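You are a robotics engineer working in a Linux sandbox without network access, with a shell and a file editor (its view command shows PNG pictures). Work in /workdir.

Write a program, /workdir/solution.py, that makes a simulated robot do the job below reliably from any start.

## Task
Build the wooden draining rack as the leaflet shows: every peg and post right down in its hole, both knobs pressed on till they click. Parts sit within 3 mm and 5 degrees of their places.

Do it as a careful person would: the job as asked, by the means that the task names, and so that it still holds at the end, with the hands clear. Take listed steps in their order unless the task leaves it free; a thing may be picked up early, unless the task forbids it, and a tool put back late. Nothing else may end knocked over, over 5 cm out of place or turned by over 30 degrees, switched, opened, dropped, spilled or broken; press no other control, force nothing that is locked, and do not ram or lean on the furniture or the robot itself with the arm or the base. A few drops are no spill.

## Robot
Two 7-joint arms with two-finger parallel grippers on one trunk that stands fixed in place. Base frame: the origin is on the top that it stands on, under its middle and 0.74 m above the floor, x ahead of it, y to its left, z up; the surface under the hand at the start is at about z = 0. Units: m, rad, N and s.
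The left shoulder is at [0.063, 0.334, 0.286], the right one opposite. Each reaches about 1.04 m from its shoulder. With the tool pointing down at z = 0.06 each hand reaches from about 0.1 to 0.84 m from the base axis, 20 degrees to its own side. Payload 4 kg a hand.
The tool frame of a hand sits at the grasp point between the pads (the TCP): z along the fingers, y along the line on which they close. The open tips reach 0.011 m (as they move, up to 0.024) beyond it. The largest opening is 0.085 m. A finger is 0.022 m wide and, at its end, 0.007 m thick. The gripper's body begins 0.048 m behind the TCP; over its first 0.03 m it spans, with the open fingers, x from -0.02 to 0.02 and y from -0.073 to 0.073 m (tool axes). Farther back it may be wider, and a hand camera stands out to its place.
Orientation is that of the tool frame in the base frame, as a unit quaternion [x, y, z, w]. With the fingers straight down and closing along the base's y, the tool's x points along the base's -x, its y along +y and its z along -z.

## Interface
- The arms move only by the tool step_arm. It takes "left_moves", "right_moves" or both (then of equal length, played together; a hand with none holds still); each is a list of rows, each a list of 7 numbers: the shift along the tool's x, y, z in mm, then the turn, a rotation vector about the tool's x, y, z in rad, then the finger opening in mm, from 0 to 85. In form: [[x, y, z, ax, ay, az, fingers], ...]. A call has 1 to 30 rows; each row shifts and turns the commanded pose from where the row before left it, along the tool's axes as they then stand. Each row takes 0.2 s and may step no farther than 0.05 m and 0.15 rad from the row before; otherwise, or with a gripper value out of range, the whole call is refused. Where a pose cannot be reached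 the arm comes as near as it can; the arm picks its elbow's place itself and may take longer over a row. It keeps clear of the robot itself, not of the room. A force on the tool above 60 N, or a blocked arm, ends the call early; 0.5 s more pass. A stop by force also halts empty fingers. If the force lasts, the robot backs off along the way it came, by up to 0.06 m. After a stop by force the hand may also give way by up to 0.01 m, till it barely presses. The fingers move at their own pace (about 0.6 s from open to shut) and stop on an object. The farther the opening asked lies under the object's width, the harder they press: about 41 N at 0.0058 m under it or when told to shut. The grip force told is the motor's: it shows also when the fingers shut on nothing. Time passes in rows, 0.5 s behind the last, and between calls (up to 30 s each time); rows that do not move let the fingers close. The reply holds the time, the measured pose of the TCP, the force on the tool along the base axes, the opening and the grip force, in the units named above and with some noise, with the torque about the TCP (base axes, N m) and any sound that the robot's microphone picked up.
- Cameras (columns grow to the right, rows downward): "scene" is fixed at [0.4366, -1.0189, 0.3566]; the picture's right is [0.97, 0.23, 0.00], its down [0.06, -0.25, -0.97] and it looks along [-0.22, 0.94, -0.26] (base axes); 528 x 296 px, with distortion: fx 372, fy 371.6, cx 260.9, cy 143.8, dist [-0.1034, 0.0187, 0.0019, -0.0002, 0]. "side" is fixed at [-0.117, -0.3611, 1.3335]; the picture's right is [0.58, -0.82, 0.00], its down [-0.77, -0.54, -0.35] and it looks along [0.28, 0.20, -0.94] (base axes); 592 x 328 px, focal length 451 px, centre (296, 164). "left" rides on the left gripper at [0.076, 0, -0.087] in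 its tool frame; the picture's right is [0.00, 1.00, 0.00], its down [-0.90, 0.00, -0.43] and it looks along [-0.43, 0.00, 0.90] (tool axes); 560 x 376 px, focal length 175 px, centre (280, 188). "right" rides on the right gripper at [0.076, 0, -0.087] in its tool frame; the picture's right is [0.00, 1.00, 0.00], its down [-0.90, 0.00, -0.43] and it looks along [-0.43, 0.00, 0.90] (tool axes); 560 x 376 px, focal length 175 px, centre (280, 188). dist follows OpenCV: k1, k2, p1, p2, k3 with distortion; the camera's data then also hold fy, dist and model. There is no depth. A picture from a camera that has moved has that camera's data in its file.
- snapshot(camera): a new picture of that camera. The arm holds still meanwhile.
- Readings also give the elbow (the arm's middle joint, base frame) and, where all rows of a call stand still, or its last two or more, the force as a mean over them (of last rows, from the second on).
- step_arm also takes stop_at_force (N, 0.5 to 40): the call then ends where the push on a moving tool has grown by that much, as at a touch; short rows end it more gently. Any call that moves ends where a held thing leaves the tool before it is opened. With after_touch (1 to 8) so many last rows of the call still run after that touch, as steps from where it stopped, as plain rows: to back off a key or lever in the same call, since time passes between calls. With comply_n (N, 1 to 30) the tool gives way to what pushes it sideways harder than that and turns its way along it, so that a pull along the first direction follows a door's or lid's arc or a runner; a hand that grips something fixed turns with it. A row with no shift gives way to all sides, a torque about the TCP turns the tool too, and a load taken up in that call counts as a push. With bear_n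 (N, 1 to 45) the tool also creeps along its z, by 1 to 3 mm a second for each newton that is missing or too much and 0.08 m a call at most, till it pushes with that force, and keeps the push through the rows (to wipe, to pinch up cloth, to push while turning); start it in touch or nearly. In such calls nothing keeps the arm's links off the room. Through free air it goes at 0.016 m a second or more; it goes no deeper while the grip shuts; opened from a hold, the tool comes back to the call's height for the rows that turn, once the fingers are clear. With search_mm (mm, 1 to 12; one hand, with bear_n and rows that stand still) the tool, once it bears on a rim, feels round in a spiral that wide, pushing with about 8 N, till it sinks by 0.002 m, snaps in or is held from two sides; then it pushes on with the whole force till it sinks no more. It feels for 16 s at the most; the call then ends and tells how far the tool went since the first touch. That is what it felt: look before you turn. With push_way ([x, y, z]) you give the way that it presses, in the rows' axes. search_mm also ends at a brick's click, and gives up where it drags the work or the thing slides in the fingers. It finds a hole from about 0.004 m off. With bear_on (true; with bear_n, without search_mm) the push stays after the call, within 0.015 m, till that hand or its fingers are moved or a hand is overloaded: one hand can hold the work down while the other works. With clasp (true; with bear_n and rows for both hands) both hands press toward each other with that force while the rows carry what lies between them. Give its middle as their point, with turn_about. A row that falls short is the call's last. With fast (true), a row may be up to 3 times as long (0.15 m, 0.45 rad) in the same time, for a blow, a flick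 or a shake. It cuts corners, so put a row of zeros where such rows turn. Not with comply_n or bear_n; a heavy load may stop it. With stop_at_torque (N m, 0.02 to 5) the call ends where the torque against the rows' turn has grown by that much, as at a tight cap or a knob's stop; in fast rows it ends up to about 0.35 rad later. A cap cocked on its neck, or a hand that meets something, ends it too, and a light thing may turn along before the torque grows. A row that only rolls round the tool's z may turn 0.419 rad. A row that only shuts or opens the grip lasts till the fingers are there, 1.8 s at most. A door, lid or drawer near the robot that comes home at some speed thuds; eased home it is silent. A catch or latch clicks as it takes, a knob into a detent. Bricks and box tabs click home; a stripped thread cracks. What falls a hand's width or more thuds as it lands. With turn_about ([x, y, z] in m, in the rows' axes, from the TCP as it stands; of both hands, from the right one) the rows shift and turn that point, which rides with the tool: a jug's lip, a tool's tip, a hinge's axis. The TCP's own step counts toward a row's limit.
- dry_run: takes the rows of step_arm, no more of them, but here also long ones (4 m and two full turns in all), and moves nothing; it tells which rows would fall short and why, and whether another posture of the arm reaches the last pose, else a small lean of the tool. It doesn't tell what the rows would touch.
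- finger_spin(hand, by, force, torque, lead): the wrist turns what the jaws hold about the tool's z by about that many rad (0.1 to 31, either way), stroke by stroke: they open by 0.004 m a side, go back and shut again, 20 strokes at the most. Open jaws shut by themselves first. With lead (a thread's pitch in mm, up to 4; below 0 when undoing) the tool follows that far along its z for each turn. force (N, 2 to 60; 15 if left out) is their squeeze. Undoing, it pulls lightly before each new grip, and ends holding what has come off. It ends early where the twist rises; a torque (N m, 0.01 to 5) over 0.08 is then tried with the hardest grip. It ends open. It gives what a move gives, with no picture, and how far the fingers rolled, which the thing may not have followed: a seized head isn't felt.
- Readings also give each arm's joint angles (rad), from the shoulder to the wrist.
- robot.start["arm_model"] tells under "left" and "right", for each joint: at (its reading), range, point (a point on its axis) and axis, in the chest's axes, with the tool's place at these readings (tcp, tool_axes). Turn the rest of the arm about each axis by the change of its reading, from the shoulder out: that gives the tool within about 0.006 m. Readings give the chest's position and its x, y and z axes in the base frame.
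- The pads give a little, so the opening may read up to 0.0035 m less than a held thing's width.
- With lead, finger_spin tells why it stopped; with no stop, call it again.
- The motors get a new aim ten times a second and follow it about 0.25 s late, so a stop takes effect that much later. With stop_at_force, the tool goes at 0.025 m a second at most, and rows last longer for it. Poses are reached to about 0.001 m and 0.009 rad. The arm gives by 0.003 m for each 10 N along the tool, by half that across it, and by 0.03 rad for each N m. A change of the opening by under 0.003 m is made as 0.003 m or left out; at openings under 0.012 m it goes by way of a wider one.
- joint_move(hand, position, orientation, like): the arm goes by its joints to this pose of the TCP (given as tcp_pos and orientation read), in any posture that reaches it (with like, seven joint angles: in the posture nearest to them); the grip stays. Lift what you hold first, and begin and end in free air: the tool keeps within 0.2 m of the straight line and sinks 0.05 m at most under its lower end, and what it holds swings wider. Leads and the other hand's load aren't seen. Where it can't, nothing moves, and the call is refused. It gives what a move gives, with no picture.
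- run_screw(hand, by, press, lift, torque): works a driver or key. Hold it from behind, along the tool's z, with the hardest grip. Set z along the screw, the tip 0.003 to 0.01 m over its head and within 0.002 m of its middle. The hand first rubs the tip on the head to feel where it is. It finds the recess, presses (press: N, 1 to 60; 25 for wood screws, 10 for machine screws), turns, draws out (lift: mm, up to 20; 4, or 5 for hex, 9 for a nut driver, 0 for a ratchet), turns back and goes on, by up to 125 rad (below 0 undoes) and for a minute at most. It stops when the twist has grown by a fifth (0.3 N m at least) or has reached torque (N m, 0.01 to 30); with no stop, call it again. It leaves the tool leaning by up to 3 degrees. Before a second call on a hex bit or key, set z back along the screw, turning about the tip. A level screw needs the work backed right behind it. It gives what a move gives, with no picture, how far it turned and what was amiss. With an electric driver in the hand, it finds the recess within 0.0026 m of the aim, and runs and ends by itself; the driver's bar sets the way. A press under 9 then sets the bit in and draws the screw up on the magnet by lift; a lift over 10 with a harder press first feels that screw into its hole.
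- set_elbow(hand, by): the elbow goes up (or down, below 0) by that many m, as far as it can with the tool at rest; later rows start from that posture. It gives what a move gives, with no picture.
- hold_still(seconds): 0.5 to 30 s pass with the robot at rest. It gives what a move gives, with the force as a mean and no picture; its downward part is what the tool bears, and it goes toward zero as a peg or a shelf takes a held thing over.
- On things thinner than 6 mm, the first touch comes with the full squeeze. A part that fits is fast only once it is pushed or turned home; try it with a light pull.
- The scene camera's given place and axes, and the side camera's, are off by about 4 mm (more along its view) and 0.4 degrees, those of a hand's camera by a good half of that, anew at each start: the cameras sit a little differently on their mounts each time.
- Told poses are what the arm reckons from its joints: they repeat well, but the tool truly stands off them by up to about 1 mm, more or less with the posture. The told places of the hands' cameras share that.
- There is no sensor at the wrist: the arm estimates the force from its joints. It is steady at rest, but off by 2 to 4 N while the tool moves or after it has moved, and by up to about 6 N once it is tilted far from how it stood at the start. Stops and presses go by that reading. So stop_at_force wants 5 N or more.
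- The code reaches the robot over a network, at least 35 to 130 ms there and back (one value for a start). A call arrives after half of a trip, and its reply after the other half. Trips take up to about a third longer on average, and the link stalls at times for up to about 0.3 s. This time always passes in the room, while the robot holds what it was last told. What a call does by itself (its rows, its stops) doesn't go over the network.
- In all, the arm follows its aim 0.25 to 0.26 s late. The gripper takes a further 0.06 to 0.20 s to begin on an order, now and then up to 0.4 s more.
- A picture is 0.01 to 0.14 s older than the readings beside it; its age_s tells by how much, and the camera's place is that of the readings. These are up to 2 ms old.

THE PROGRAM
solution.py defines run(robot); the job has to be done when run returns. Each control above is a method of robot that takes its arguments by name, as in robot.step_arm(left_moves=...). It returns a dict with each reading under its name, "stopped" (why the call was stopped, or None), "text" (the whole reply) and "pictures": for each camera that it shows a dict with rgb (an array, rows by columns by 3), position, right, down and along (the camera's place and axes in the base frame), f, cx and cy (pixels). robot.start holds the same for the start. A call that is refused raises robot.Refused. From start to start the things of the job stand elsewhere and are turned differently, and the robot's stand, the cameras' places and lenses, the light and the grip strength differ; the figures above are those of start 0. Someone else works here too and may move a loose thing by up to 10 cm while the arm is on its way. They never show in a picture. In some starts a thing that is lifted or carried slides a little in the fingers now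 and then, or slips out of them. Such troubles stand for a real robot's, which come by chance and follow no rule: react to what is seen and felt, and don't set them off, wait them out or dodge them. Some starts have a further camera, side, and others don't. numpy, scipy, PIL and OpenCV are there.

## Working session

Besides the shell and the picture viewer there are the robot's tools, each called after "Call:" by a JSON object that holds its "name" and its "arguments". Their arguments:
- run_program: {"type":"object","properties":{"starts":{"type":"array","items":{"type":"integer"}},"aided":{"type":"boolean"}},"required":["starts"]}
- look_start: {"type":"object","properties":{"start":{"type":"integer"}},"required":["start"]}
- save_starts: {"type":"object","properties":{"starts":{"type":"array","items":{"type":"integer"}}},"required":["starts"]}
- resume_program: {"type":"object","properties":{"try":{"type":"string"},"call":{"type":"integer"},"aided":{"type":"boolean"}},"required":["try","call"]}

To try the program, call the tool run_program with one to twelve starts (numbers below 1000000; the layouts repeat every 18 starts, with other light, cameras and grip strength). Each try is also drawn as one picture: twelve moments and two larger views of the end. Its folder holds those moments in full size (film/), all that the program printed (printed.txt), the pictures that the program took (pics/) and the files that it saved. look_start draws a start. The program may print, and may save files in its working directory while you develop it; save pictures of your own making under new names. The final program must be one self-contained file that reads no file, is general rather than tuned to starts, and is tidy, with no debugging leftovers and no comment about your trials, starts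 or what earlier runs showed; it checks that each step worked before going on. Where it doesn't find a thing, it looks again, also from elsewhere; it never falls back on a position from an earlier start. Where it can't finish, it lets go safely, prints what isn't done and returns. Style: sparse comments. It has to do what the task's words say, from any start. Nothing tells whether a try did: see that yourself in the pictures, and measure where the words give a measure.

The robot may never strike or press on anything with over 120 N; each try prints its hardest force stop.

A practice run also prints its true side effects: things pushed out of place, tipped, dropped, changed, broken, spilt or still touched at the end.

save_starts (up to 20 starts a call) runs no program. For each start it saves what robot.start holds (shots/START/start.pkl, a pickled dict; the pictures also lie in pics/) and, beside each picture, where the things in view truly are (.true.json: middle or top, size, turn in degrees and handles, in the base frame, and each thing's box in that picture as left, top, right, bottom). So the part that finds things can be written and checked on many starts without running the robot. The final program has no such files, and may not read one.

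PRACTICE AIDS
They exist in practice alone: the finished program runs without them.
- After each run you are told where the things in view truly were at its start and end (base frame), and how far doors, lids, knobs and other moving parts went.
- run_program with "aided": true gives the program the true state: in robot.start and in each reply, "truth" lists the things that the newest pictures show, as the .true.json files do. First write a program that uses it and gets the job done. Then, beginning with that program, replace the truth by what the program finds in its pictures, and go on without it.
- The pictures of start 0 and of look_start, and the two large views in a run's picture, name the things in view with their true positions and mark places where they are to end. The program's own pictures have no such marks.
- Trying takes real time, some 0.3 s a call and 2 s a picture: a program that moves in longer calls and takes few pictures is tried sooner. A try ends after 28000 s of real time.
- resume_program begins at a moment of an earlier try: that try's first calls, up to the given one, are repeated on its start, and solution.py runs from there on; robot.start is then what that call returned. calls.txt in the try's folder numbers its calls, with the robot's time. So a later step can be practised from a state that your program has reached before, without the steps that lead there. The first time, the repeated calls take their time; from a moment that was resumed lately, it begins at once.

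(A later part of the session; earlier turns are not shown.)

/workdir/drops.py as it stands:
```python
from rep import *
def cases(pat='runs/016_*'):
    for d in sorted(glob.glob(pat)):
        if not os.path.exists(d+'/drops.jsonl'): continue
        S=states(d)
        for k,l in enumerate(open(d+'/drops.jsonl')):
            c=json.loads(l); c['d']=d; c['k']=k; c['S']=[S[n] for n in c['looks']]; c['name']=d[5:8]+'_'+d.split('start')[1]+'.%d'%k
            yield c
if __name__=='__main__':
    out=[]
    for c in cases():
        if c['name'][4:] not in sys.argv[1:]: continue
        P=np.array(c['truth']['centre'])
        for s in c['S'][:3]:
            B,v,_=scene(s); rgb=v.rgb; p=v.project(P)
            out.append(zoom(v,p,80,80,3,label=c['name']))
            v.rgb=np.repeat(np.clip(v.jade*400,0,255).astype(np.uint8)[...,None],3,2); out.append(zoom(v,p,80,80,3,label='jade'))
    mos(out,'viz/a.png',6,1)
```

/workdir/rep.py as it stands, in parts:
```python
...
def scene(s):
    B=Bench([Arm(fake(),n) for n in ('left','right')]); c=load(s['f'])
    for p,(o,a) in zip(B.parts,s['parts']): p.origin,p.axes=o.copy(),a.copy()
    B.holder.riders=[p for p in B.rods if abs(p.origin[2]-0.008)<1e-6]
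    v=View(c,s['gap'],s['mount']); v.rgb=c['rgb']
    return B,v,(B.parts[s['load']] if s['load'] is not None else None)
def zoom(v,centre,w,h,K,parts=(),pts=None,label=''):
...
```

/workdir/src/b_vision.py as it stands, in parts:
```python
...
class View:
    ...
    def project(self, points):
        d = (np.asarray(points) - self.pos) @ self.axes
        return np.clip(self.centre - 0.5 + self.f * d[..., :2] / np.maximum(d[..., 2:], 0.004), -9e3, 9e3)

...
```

Call:
{"name": "run_program", "arguments": {"starts": [6,7,8,9,10,12], "aided": true}}

```text
start 6: the program ran to its end; ended at 385 s after 225 calls; force stops 0; side effects: none; picture: runs/017_start6/film.png
truly, at the start (base frame, m): rack base middle [0.244, -0.076, 0.015], turned -156.0 degrees; plate peg middle [0.265, 0.197, 0.056], turned -117.0 degrees; plate peg middle [0.286, 0.237, 0.056], turned -117.0 degrees; plate peg middle [0.305, 0.176, 0.056], turned -117.0 degrees; plate peg middle [0.326, 0.216, 0.056], turned -117.0 degrees; plate peg middle [0.345, 0.156, 0.056], turned -117.0 degrees; plate peg middle [0.366, 0.196, 0.056], turned -117.0 degrees; plate peg middle [0.385, 0.135, 0.056], turned -117.0 degrees; plate peg middle [0.406, 0.175, 0.056], turned -117.0 degrees; rail post middle [0.425, 0.114, 0.089], turned -117.0 degrees; rail post middle [0.446, 0.154, 0.089], turned -117.0 degrees; cloth rail middle [0.489, -0.081, 0.007], turned 92.0 degrees; cutlery pot middle [0.339, -0.273, 0.048], turned -109.0 degrees; rail knob middle [0.261, -0.361, 0.013], turned -137.0 degrees; rail knob middle [0.197, -0.401, 0.013], turned -143.0 degrees; rack leaflet middle [0.627, -0.119, 0.133], turned -89.0 degrees
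truly, at the end (base frame, m): rack base middle [0.243, -0.077, 0.015], turned -156.0 degrees; plate peg middle [0.308, 0.18, 0.055], turned -138.0 degrees; plate peg middle [0.345, 0.205, 0.056], turned -137.0 degrees; plate peg middle [0.33, 0.14, 0.055], turned -134.0 degrees; plate peg middle [0.369, 0.163, 0.055], turned -137.0 degrees; plate peg middle [0.35, 0.103, 0.056], turned -145.0 degrees; plate peg middle [0.39, 0.125, 0.056], turned -163.0 degrees; plate peg middle [0.373, 0.063, 0.056], turned -149.0 degrees; plate peg middle [0.413, 0.084, 0.055], turned -153.0 degrees; rail post middle [0.385, 0.009, 0.088], turned -125.0 degrees; rail post middle [0.182, -0.075, 0.038], turned -50.0 degrees; cloth rail middle [0.354, -0.157, 0.007], turned 11.0 degrees; cutlery pot middle [0.295, -0.236, 0.028], turned -155.0 degrees; rail knob middle [0.233, -0.265, 0.012], turned 0.0 degrees; rail knob middle [0.164, -0.36, 0.012], turned 139.0 degrees; peg holder middle [0.363, 0.114, 0.012], turned -151.0 degrees
truly, parts that move: white pizza box right lid wing turns from 90 (shut) to 0 (open) degrees: 0 at the start, 0 to 0 on the way, 0 at the end

start 7: the program ran to its end; ended at 421 s after 245 calls; force stops 0; side effects: none; picture: runs/017_start7/film.png
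truly, at the start (base frame, m): rack base middle [0.142, -0.168, 0.015], turned 8.0 degrees; plate peg middle [0.173, 0.084, 0.056], turned -129.0 degrees; plate peg middle [0.202, 0.119, 0.056], turned -129.0 degrees; plate peg middle [0.208, 0.056, 0.056], turned -129.0 degrees; plate peg middle [0.237, 0.091, 0.056], turned -129.0 degrees; plate peg middle [0.243, 0.028, 0.056], turned -129.0 degrees; plate peg middle [0.271, 0.063, 0.056], turned -129.0 degrees; plate peg middle [0.278, -0.001, 0.056], turned -129.0 degrees; plate peg middle [0.306, 0.034, 0.056], turned -129.0 degrees; rail post middle [0.313, -0.029, 0.089], turned -129.0 degrees; rail post middle [0.341, 0.006, 0.089], turned -129.0 degrees; cloth rail middle [0.392, -0.242, 0.007], turned -83.0 degrees; cutlery pot middle [0.291, -0.407, 0.048], turned 179.0 degrees; rail knob middle [0.163, -0.293, 0.013], turned -88.0 degrees; rail knob middle [0.073, -0.421, 0.013], turned -2.0 degrees; rack leaflet middle [0.548, -0.111, 0.133], turned -88.0 degrees
truly, at the end (base frame, m): rack base middle [0.142, -0.168, 0.015], turned 8.0 degrees; plate peg middle [0.173, 0.084, 0.056], turned -129.0 degrees; plate peg middle [0.202, 0.119, 0.056], turned -129.0 degrees; plate peg middle [0.208, 0.056, 0.056], turned -129.0 degrees; plate peg middle [0.237, 0.091, 0.056], turned -129.0 degrees; plate peg middle [0.243, 0.028, 0.056], turned -129.0 degrees; plate peg middle [0.271, 0.063, 0.056], turned -129.0 degrees; plate peg middle [0.278, -0.001, 0.056], turned -129.0 degrees; plate peg middle [0.306, 0.034, 0.056], turned -129.0 degrees; rail post middle [0.008, -0.134, 0.091], turned -166.0 degrees; rail post middle [0.262, -0.1, 0.091], turned 160.0 degrees; cloth rail middle [0.308,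 -0.132, 0.033], turned -124.0 degrees; cutlery pot middle [0.358, -0.437, 0.028], turned -135.0 degrees; rail knob middle [0.163, -0.292, 0.013], turned -95.0 degrees; rail knob middle [0.176, -0.379, 0.012], turned -83.0 degrees; swivel spout middle [0.311, -0.54, 0.057], turned 180.0 degrees
truly, parts that move: white pizza box right lid wing turns from 90 (shut) to 0 (open) degrees: 0 at the start, 0 to 0 on the way, 0 at the end

start 8: the program ran to its end; ended at 361 s after 215 calls; force stops 0; side effects: none; picture: runs/017_start8/film.png
truly, at the start (base frame, m): rack base middle [0.253, -0.07, 0.015], turned -41.0 degrees; plate peg middle [0.221, 0.131, 0.056], turned -65.0 degrees; plate peg middle [0.202, 0.172, 0.056], turned -65.0 degrees; plate peg middle [0.262, 0.15, 0.056], turned -65.0 degrees; plate peg middle [0.243, 0.191, 0.056], turned -65.0 degrees; plate peg middle [0.303, 0.169, 0.056], turned -65.0 degrees; plate peg middle [0.284, 0.21, 0.056], turned -65.0 degrees; plate peg middle [0.344, 0.188, 0.056], turned -65.0 degrees; plate peg middle [0.325, 0.228, 0.056], turned -65.0 degrees; rail post middle [0.384, 0.206, 0.089], turned -65.0 degrees; rail post middle [0.366, 0.247, 0.089], turned -65.0 degrees; cloth rail middle [0.473, -0.236, 0.007], turned 87.0 degrees; cutlery pot middle [0.377, -0.286, 0.048], turned 72.0 degrees; rail knob middle [0.306, -0.289, 0.013], turned -45.0 degrees; rail knob middle [0.386, -0.397, 0.013], turned 158.0 degrees; rack leaflet middle [0.623, -0.116, 0.133], turned -89.0 degrees
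truly, at the end (base frame, m): rack base middle [0.253, -0.07, 0.015], turned -41.0 degrees; plate peg middle [0.221, 0.131, 0.056], turned -65.0 degrees; plate peg middle [0.202, 0.172, 0.056], turned -65.0 degrees; plate peg middle [0.262, 0.15, 0.056], turned -65.0 degrees; plate peg middle [0.243, 0.191, 0.056], turned -65.0 degrees; plate peg middle [0.303, 0.169, 0.056], turned -65.0 degrees; plate peg middle [0.284, 0.21, 0.056], turned -65.0 degrees; plate peg middle [0.344, 0.188, 0.056], turned -65.0 degrees; plate peg middle [0.325, 0.228, 0.056], turned -65.0 degrees; rail post middle [0.19, 0.053, 0.091], turned 78.0 degrees; rail post middle [0.384, -0.114, 0.091], turned -130.0 degrees; cloth rail middle [0.459, -0.235, 0.012], turned 85.0 degrees; cutlery pot middle [0.353, -0.4, 0.028], turned -136.0 degrees; rail knob middle [0.353, -0.241, 0.013], turned 123.0 degrees; rail knob middle [0.333, -0.439, 0.013], turned -177.0 degrees; swivel spout middle [0.361, -0.49, 0.057], turned 180.0 degrees
truly, parts that move: white pizza box right lid wing turns from 90 (shut) to 0 (open) degrees: 0 at the start, 0 to 0 on the way, 0 at the end

start 9: the program ran to its end; ended at 387 s after 225 calls; force stops 0; side effects: none; picture: runs/017_start9/film.png
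truly, at the start (base frame, m): rack base middle [0.202, -0.075, 0.015], turned -88.0 degrees; plate peg middle [0.279, 0.228, 0.056], turned -123.0 degrees; plate peg middle [0.303, 0.266, 0.056], turned -123.0 degrees; plate peg middle [0.317, 0.204, 0.056], turned -123.0 degrees; plate peg middle [0.341, 0.242, 0.056], turned -123.0 degrees; plate peg middle [0.355, 0.179, 0.056], turned -123.0 degrees; plate peg middle [0.379, 0.217, 0.056], turned -123.0 degrees; plate peg middle [0.392, 0.155, 0.056], turned -123.0 degrees; plate peg middle [0.417, 0.193, 0.056], turned -123.0 degrees; rail post middle [0.43, 0.131, 0.089], turned -123.0 degrees; rail post middle [0.455, 0.168, 0.089], turned -123.0 degrees; cloth rail middle [0.416, -0.105, 0.007], turned -128.0 degrees; cutlery pot middle [0.341, -0.341, 0.048], turned -5.0 degrees; rail knob middle [0.201, -0.288, 0.013], turned -114.0 degrees; rail knob middle [0.334, -0.261, 0.013], turned -98.0 degrees; peg holder middle [0.367, 0.198, 0.012], turned -123.0 degrees
truly, at the end (base frame, m): rack base middle [0.202, -0.075, 0.015], turned -88.0 degrees; plate peg middle [0.279, 0.228, 0.056], turned -123.0 degrees; plate peg middle [0.303, 0.266, 0.056], turned -123.0 degrees; plate peg middle [0.317, 0.204, 0.056], turned -123.0 degrees; plate peg middle [0.341, 0.241, 0.056], turned -123.0 degrees; plate peg middle [0.355, 0.179, 0.056], turned -123.0 degrees; plate peg middle [0.379, 0.217, 0.056], turned -123.0 degrees; plate peg middle [0.392, 0.155, 0.056], turned -123.0 degrees; plate peg middle [0.417, 0.193, 0.056], turned -123.0 degrees; rail post middle [0.249, 0.055, 0.091], turned -98.0 degrees; rail post middle [0.258, -0.201, 0.091], turned -171.0 degrees; cloth rail middle [0.339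, -0.111, 0.007], turned -109.0 degrees; cutlery pot middle [0.459, -0.29, 0.028], turned -79.0 degrees; rail knob middle [0.125, -0.386, 0.012], turned -10.0 degrees; rail knob middle [0.265, 0.032, 0.043], turned 17.0 degrees; white pizza box right lid wing middle [0.212, 0.712, 0.002], turned to 0.0 degrees (shut 90.0, open 0.0)
truly, parts that move: white pizza box right lid wing turns from 90 (shut) to 0 (open) degrees: 0 at the start, 0 to 0 on the way, 0 at the end

start 10: the program ran to its end; ended at 441 s after 236 calls; force stops 0; side effects: none; picture: runs/017_start10/film.png
truly, at the start (base frame, m): rack base middle [0.25, -0.014, 0.015], turned -21.0 degrees; plate peg middle [0.15, 0.169, 0.056], turned -79.0 degrees; plate peg middle [0.141, 0.213, 0.056], turned -79.0 degrees; plate peg middle [0.194, 0.177, 0.056], turned -79.0 degrees; plate peg middle [0.185, 0.222, 0.056], turned -79.0 degrees; plate peg middle [0.238, 0.186, 0.056], turned -79.0 degrees; plate peg middle [0.229, 0.23, 0.056], turned -79.0 degrees; plate peg middle [0.282, 0.195, 0.056], turned -79.0 degrees; plate peg middle [0.273, 0.239, 0.056], turned -79.0 degrees; rail post middle [0.326, 0.204, 0.089], turned -79.0 degrees; rail post middle [0.317, 0.248, 0.089], turned -79.0 degrees; cloth rail middle [0.467, -0.024, 0.007], turned -84.0 degrees; cutlery pot middle [0.364, -0.271, 0.048], turned -166.0 degrees; rail knob middle [0.229, -0.196, 0.013], turned 61.0 degrees; rail knob middle [0.188, -0.321, 0.013], turned -30.0 degrees; rack leaflet middle [0.631, 0.057, 0.133], turned -89.0 degrees
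truly, at the end (base frame, m): rack base middle [0.25, -0.014, 0.015], turned -21.0 degrees; plate peg middle [0.15, 0.169, 0.056], turned -79.0 degrees; plate peg middle [0.141, 0.213, 0.056], turned -79.0 degrees; plate peg middle [0.194, 0.177, 0.056], turned -79.0 degrees; plate peg middle [0.185, 0.222, 0.056], turned -79.0 degrees; plate peg middle [0.238, 0.186, 0.056], turned -79.0 degrees; plate peg middle [0.229, 0.23, 0.056], turned -79.0 degrees; plate peg middle [0.282, 0.195, 0.056], turned -79.0 degrees; plate peg middle [0.273, 0.239, 0.056], turned -79.0 degrees; rail post middle [0.14, 0.13, 0.008], turned 101.0 degrees; rail post middle [0.333, 0.154, 0.008], turned 82.0 degrees; cloth rail middle [0.515, -0.018, 0.007], turned -85.0 degrees; cutlery pot middle [0.366, -0.227, 0.048], turned -168.0 degrees; rail knob middle [0.222, -0.134, 0.012], turned -11.0 degrees; rail knob middle [0.212, -0.259, 0.013], turned -39.0 degrees; rack leaflet middle [0.631, 0.057, 0.133], turned -89.0 degrees
truly, parts that move: white pizza box lid flap turns from 90 (shut) to 0 (open) degrees: 0 at the start, 0 to 0 on the way, 0 at the end

start 12: the program ran to its end; ended at 461 s after 254 calls; force stops 0; side effects: none; picture: runs/017_start12/film.png
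truly, at the start (base frame, m): rack base middle [0.246, 0.111, 0.015], turned 87.0 degrees; plate peg middle [0.179, 0.361, 0.056], turned -95.0 degrees; plate peg middle [0.183, 0.406, 0.056], turned -95.0 degrees; plate peg middle [0.224, 0.357, 0.056], turned -95.0 degrees; plate peg middle [0.228, 0.402, 0.056], turned -95.0 degrees; plate peg middle [0.269, 0.354, 0.056], turned -95.0 degrees; plate peg middle [0.273, 0.398, 0.056], turned -95.0 degrees; plate peg middle [0.314, 0.35, 0.056], turned -95.0 degrees; plate peg middle [0.318, 0.395, 0.056], turned -95.0 degrees; rail post middle [0.359, 0.346, 0.089], turned -95.0 degrees; rail post middle [0.363, 0.391, 0.089], turned -95.0 degrees; cloth rail middle [0.388, 0.155, 0.007], turned -91.0 degrees; cutlery pot middle [0.113, -0.102, 0.048], turned 137.0 degrees; rail knob middle [0.36, -0.135, 0.013], turned 40.0 degrees; rail knob middle [0.268, -0.204, 0.013], turned -104.0 degrees; rack leaflet middle [0.591, 0.18, 0.133], turned -91.0 degrees
truly, at the end (base frame, m): rack base middle [0.246, 0.111, 0.015], turned 87.0 degrees; plate peg middle [0.179, 0.361, 0.056], turned -95.0 degrees; plate peg middle [0.183, 0.406, 0.056], turned -95.0 degrees; plate peg middle [0.224, 0.357, 0.056], turned -95.0 degrees; plate peg middle [0.228, 0.402, 0.056], turned -95.0 degrees; plate peg middle [0.269, 0.354, 0.056], turned -95.0 degrees; plate peg middle [0.273, 0.398, 0.056], turned -95.0 degrees; plate peg middle [0.314, 0.35, 0.056], turned -95.0 degrees; plate peg middle [0.318, 0.395, 0.056], turned -95.0 degrees; rail post middle [0.188, -0.015, 0.091], turned -65.0 degrees; rail post middle [0.2, 0.241, 0.091], turned 90.0 degrees; cloth rail middle [0.225, 0.121, 0.037], turned -92.0 degrees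; cutlery pot middle [0.091, -0.046, 0.028], turned 133.0 degrees; rail knob middle [0.446, -0.141, 0.013], turned 97.0 degrees; rail knob middle [0.317, -0.192, 0.013], turned -87.0 degrees; swivel spout middle [0.362, -0.29, 0.057], turned -180.0 degrees
```

```bash
cd /workdir; grep "DROP\|XT\|TROUBLE" runs/017_*/log.txt | cut -c10-170 | sed 's/holder \[.*//; s/.log.txt:DROP//'
```

```text
start10 post 9 12 [0.167 0.099 0.076] ((0.140 0.130 0.008) 90 (-0.003 0.019)) base [-0.154 0.095] 
start10 post 16 24 [0.391 0.033 0.070] ((0.392 0.060 0.081) 0 (0.000 0.161)) base [0.106 0.122] 
start10 pot 4 10 [0.360 -0.167 0.070] ((0.366 -0.227 0.048) 0 (0.000 0.095)) base [0.187 -0.155] 
start10 knob 4 15 [0.198 -0.086 0.070] ((0.222 -0.134 0.012) 88 (-0.003 0.026)) base [0.019 -0.121] 
start10 knob 4 21 [0.220 -0.242 0.071] ((0.212 -0.259 0.013) 0 (0.000 0.025)) base [0.055 -0.241] 
start10 rail 9 20 [0.395 -0.036 0.190] ((0.515 -0.018 0.007) 0 (0.000 0.014)) base [0.249 0.094] 
start12 rail 12 14 [0.194 0.114 0.191] ((0.225 0.121 0.037) 0 (0.030 0.044)) base [0.010 0.021] 
start12 pot 8 20 [0.157 0.016 0.194] ((0.091 -0.046 0.028) 90 (-0.006 0.061)) base [-0.163 0.147] 
start12 knob 7 13 [0.248 -0.041 0.169] ((0.446 -0.141 0.013) 158 (-0.003 0.029)) base [-0.241 -0.212] 
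start12 knob 1 23 [0.263 -0.183 0.070] ((0.317 -0.192 0.013) 158 (-0.003 0.029)) base [-0.298 -0.086] 
start6 post 1 8 [0.420 0.060 0.070] ((0.430 0.100 0.088) 12 (0.007 0.169)) base [-0.242 -0.082] 
start6 post 12 19 [0.240 -0.114 0.070] ((0.227 -0.127 0.038) 90 (0.028 0.048)) base [0.037 0.040] 
start6 pot 9 15 [0.230 -0.125 0.070] ((0.302 -0.232 0.028) 90 (-0.007 0.062)) base [0.013 0.167] 
start6 knob 2 28 [0.227 -0.392 0.070] ((0.164 -0.360 0.012) 89 (-0.005 0.028)) base [0.191 0.225] 
start6 knob 1 19 [0.263 -0.343 0.070] ((0.233 -0.265 0.012) 88 (-0.003 0.026)) base [0.089 0.168] 
start6 rail 19 22 [0.280 -0.109 0.191] ((0.354 -0.157 0.007) 0 (0.000 0.014)) base [-0.066 0.120] 
start7 rail 17 25 [0.285 -0.159 0.207] ((0.308 -0.132 0.033) 166 (0.000 0.065)) base [0.169 0.016] 
start7 pot 4 13 [0.294 -0.351 0.073] ((0.358 -0.437 0.028) 90 (-0.011 0.066)) base [0.183 -0.293] 
start7 knob 1 19 [0.161 -0.279 0.070] ((0.163 -0.292 0.013) 0 (0.000 0.025)) base [0.006 -0.126] 
start7 knob 19 52 [0.193 -0.432 0.134] ((0.176 -0.379 0.012) 89 (-0.004 0.028)) base [0.009 -0.214] 
start8 rail 6 21 [0.440 -0.215 0.237] ((0.454 -0.235 0.012) 90 (0.000 0.024)) base [0.260 0.006] 
start8 pot 2 10 [0.367 -0.246 0.069] ((0.353 -0.400 0.028) 90 (-0.010 0.065)) base [0.291 -0.185] 
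start8/log.txt:XT the knob is not where it was
start8 knob 12 18 [0.375 -0.163 0.194] ((0.333 -0.439 0.013) 0 (0.000 0.025)) base [0.301 -0.227] 
start9 rail 9 15 [0.295 -0.098 0.192] ((0.339 -0.111 0.007) 0 (0.000 0.014)) base [0.041 0.136] 
start9 pot 6 24 [0.396 -0.260 0.078] ((0.459 -0.290 0.028) 90 (-0.003 0.058)) base [0.225 0.248] 
start9 knob 24 25 [0.248 0.055 0.190] ((0.265 0.032 0.043) 0 (0.030 0.055)) base [-0.105 0.068] 
start9 knob 11 15 [0.256 -0.213 0.192] ((0.125 -0.386 0.012) 88 (-0.003 0.026)) base [0.307 -0.089] 
```

```bash
cd /workdir && grep -n "plan\|sight\|STOP\|DROP\|heard" runs/017_start6/log.txt | cut -c1-170 | head -24; ls runs/017_start6/film; cat runs/017_start6/printed.txt | head
```

```text
99:plan post 1.240 right 0.034 [0.425 0.113 0.130 0.783 0.000] [0.382 -0.069 0.132 0.680 0.000]
104:   sight holder [1.4 2.2 4.9] 1.000
107:   sight holder [0.143 -0.236 -0.833] 0.983
123:DROP post 1 8 [0.420 0.060 0.070] ((0.430 0.100 0.088) 12 (0.007 0.169)) base [-0.242 -0.082] holder [0.100 -0.035]
124:plan post 0.910 right 0.034 [0.446 0.156 0.130 2.998 0.300] [0.150 -0.175 0.132 1.045 0.300]
129:   sight holder [0.097 -0.222 -1.281] 0.667
132:   sight holder [-0.698 0.006 2.030] 0.700
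149:DROP post 12 19 [0.240 -0.114 0.070] ((0.227 -0.127 0.038) 90 (0.028 0.048)) base [0.037 0.040] holder [0.022 -0.329]
150:plan pot 0.350 right 0.073 [0.341 -0.269 0.079 0.214 0.150] [0.159 -0.092 0.089 1.178 0.150]
155:   sight pot [0.693 -1.741 0.000] 0.852
158:   sight pot [-0.402 -0.874 0.000] 0.799
185:DROP pot 9 15 [0.230 -0.125 0.070] ((0.302 -0.232 0.028) 90 (-0.007 0.062)) base [0.013 0.167] holder [0.137 -0.388]
186:plan knob 2.743 right 0.042 [0.205 -0.400 0.029 0.122 0.450] [0.384 -0.062 0.188 1.380 0.450]
191:   sight knob [0.344 1.036 -0.000] 1.000
194:   sight knob [1.807 0.026 0.000] 1.000
212:DROP knob 2 28 [0.227 -0.392 0.070] ((0.164 -0.360 0.012) 89 (-0.005 0.028)) base [0.191 0.225] holder [0.072 -0.565]
213:plan knob 1.050 right 0.042 [0.266 -0.360 0.030 -0.147 0.300] [0.152 -0.171 0.189 1.045 0.300]
218:   sight knob [-0.357 0.678 -0.000] 1.000
221:   sight knob [1.536 -0.690 -0.000] 1.000
246:DROP knob 1 19 [0.263 -0.343 0.070] ((0.233 -0.265 0.012) 88 (-0.003 0.026)) base [0.089 0.168] holder [0.090 -0.449]
247:plan rail 9.191 right 0.032 [0.489 -0.074 0.029 1.604 -0.300] [0.271 -0.120 0.174 0.430 -0.300]
252:   sight rail [1.5 -0.1 4.3] 0.731
255:   sight rail [-0.301 0.319 -0.835] 0.654
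273:DROP rail 19 22 [0.280 -0.109 0.191] ((0.354 -0.157 0.007) 0 (0.000 0.014)) base [-0.066 0.120] holder [0.149 -0.298]
00_0s.png
01_26s.png
02_55s.png
03_77s.png
04_97s.png
05_125s.png
06_159s.png
07_190s.png
08_227s.png
09_273s.png
10_340s.png
11_385s.png
```

View /workdir/runs/017_start6/film.png

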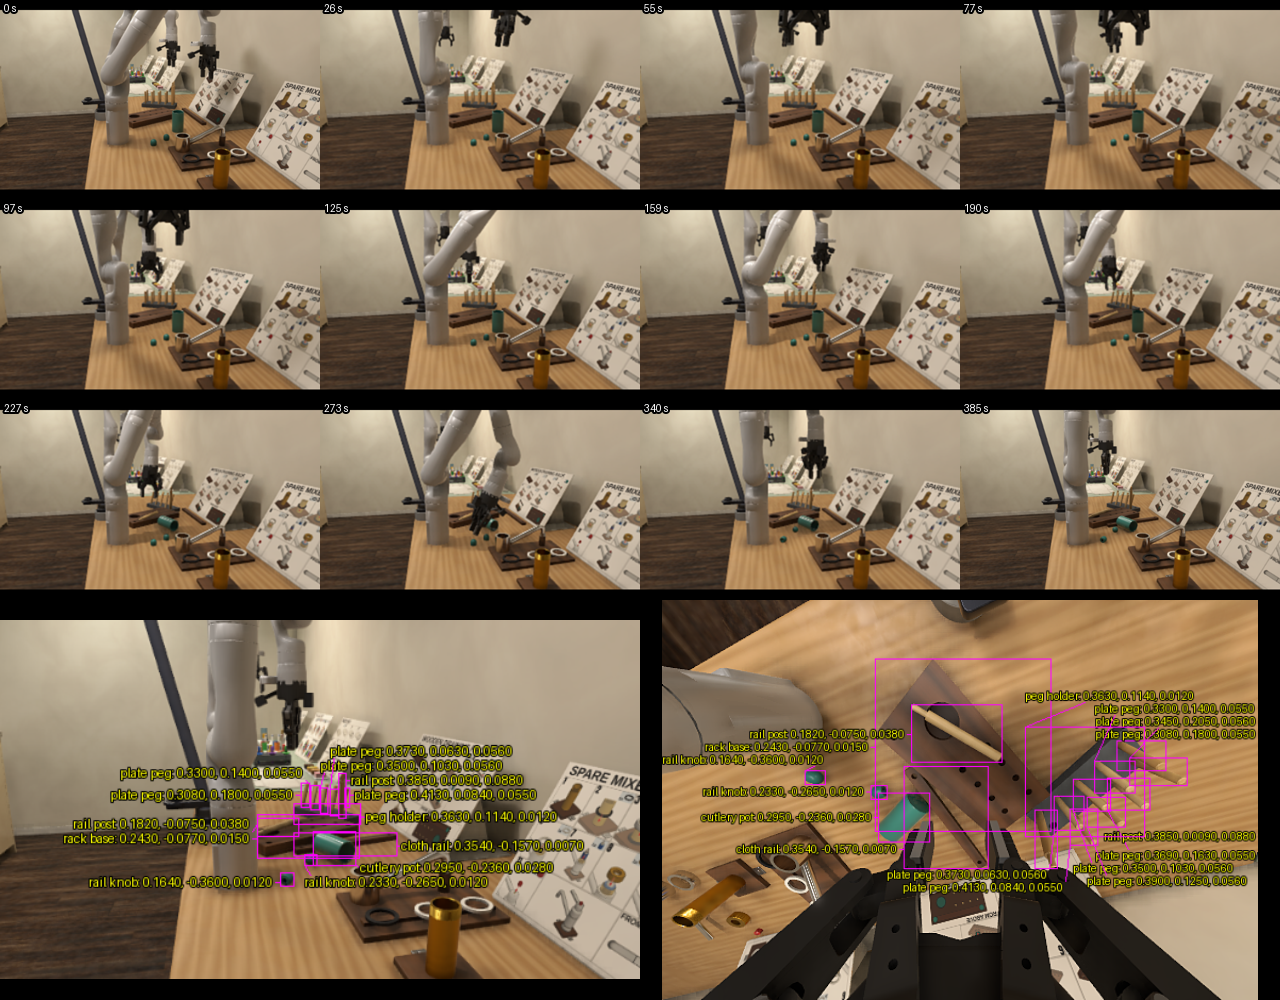

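```bash
cd /workdir && cat > t15.py <<'E'
from drops import *
out=[]
C={c['name'][4:]:c for c in cases('runs/01[67]_*')}
for n in ('12.0','7.0'):
    c=C[n]; P=np.array(c['truth']['centre'])
    for s in c['S'][:3]:
        B,v,_=scene(s); out.append(zoom(v,v.project(P),200,200,1.2,label=c['name']))
for n in ('12.2','12.3','6.3','7.3','10.4','2.10'):
    c=C[n]; P=np.array(c['truth']['centre'])
    k=2 if n=='2.10' else 1
    for s in (c['S'][:3]+c['S'][3:]*3)[:5]+[c['S'][-1]]:
        B,v,_=scene(s); out.append(zoom(v,v.project(P),40*k,40*k,4/k,label=c['name']))
for o in range(len(out)): out[o]=cv2.resize(out[o],(200,200) if o<6 else (200,200),interpolation=cv2.INTER_CUBIC)
mos(out,'viz/a.png',6,1)
E
python3 t15.py
```

```text
Traceback (most recent call last):
  File "/workdir/t15.py", line 9, in <module>
    c=C[n]; P=np.array(c['truth']['centre'])
      ~^^^
KeyError: '2.10'
```

View /workdir/viz/a.png

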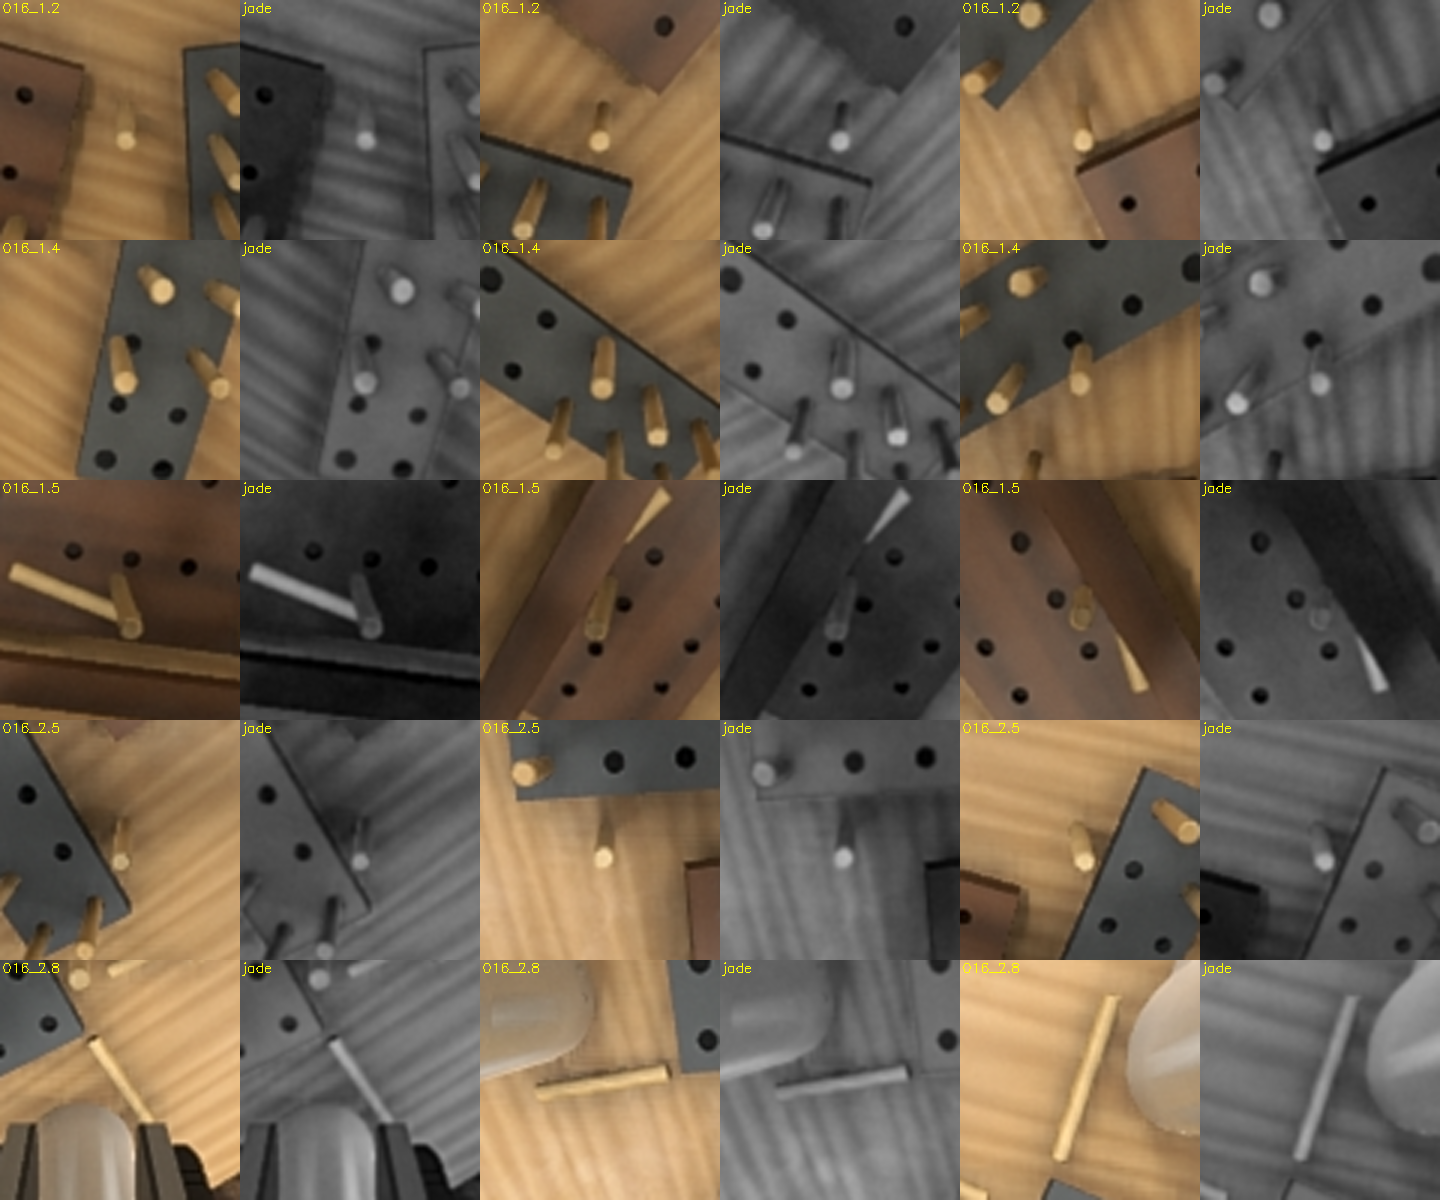

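```bash
cd /workdir && sed -i "s/'2.10'/'2.9'/g" t15.py && python3 t15.py && echo ok
```

```text
ok
```

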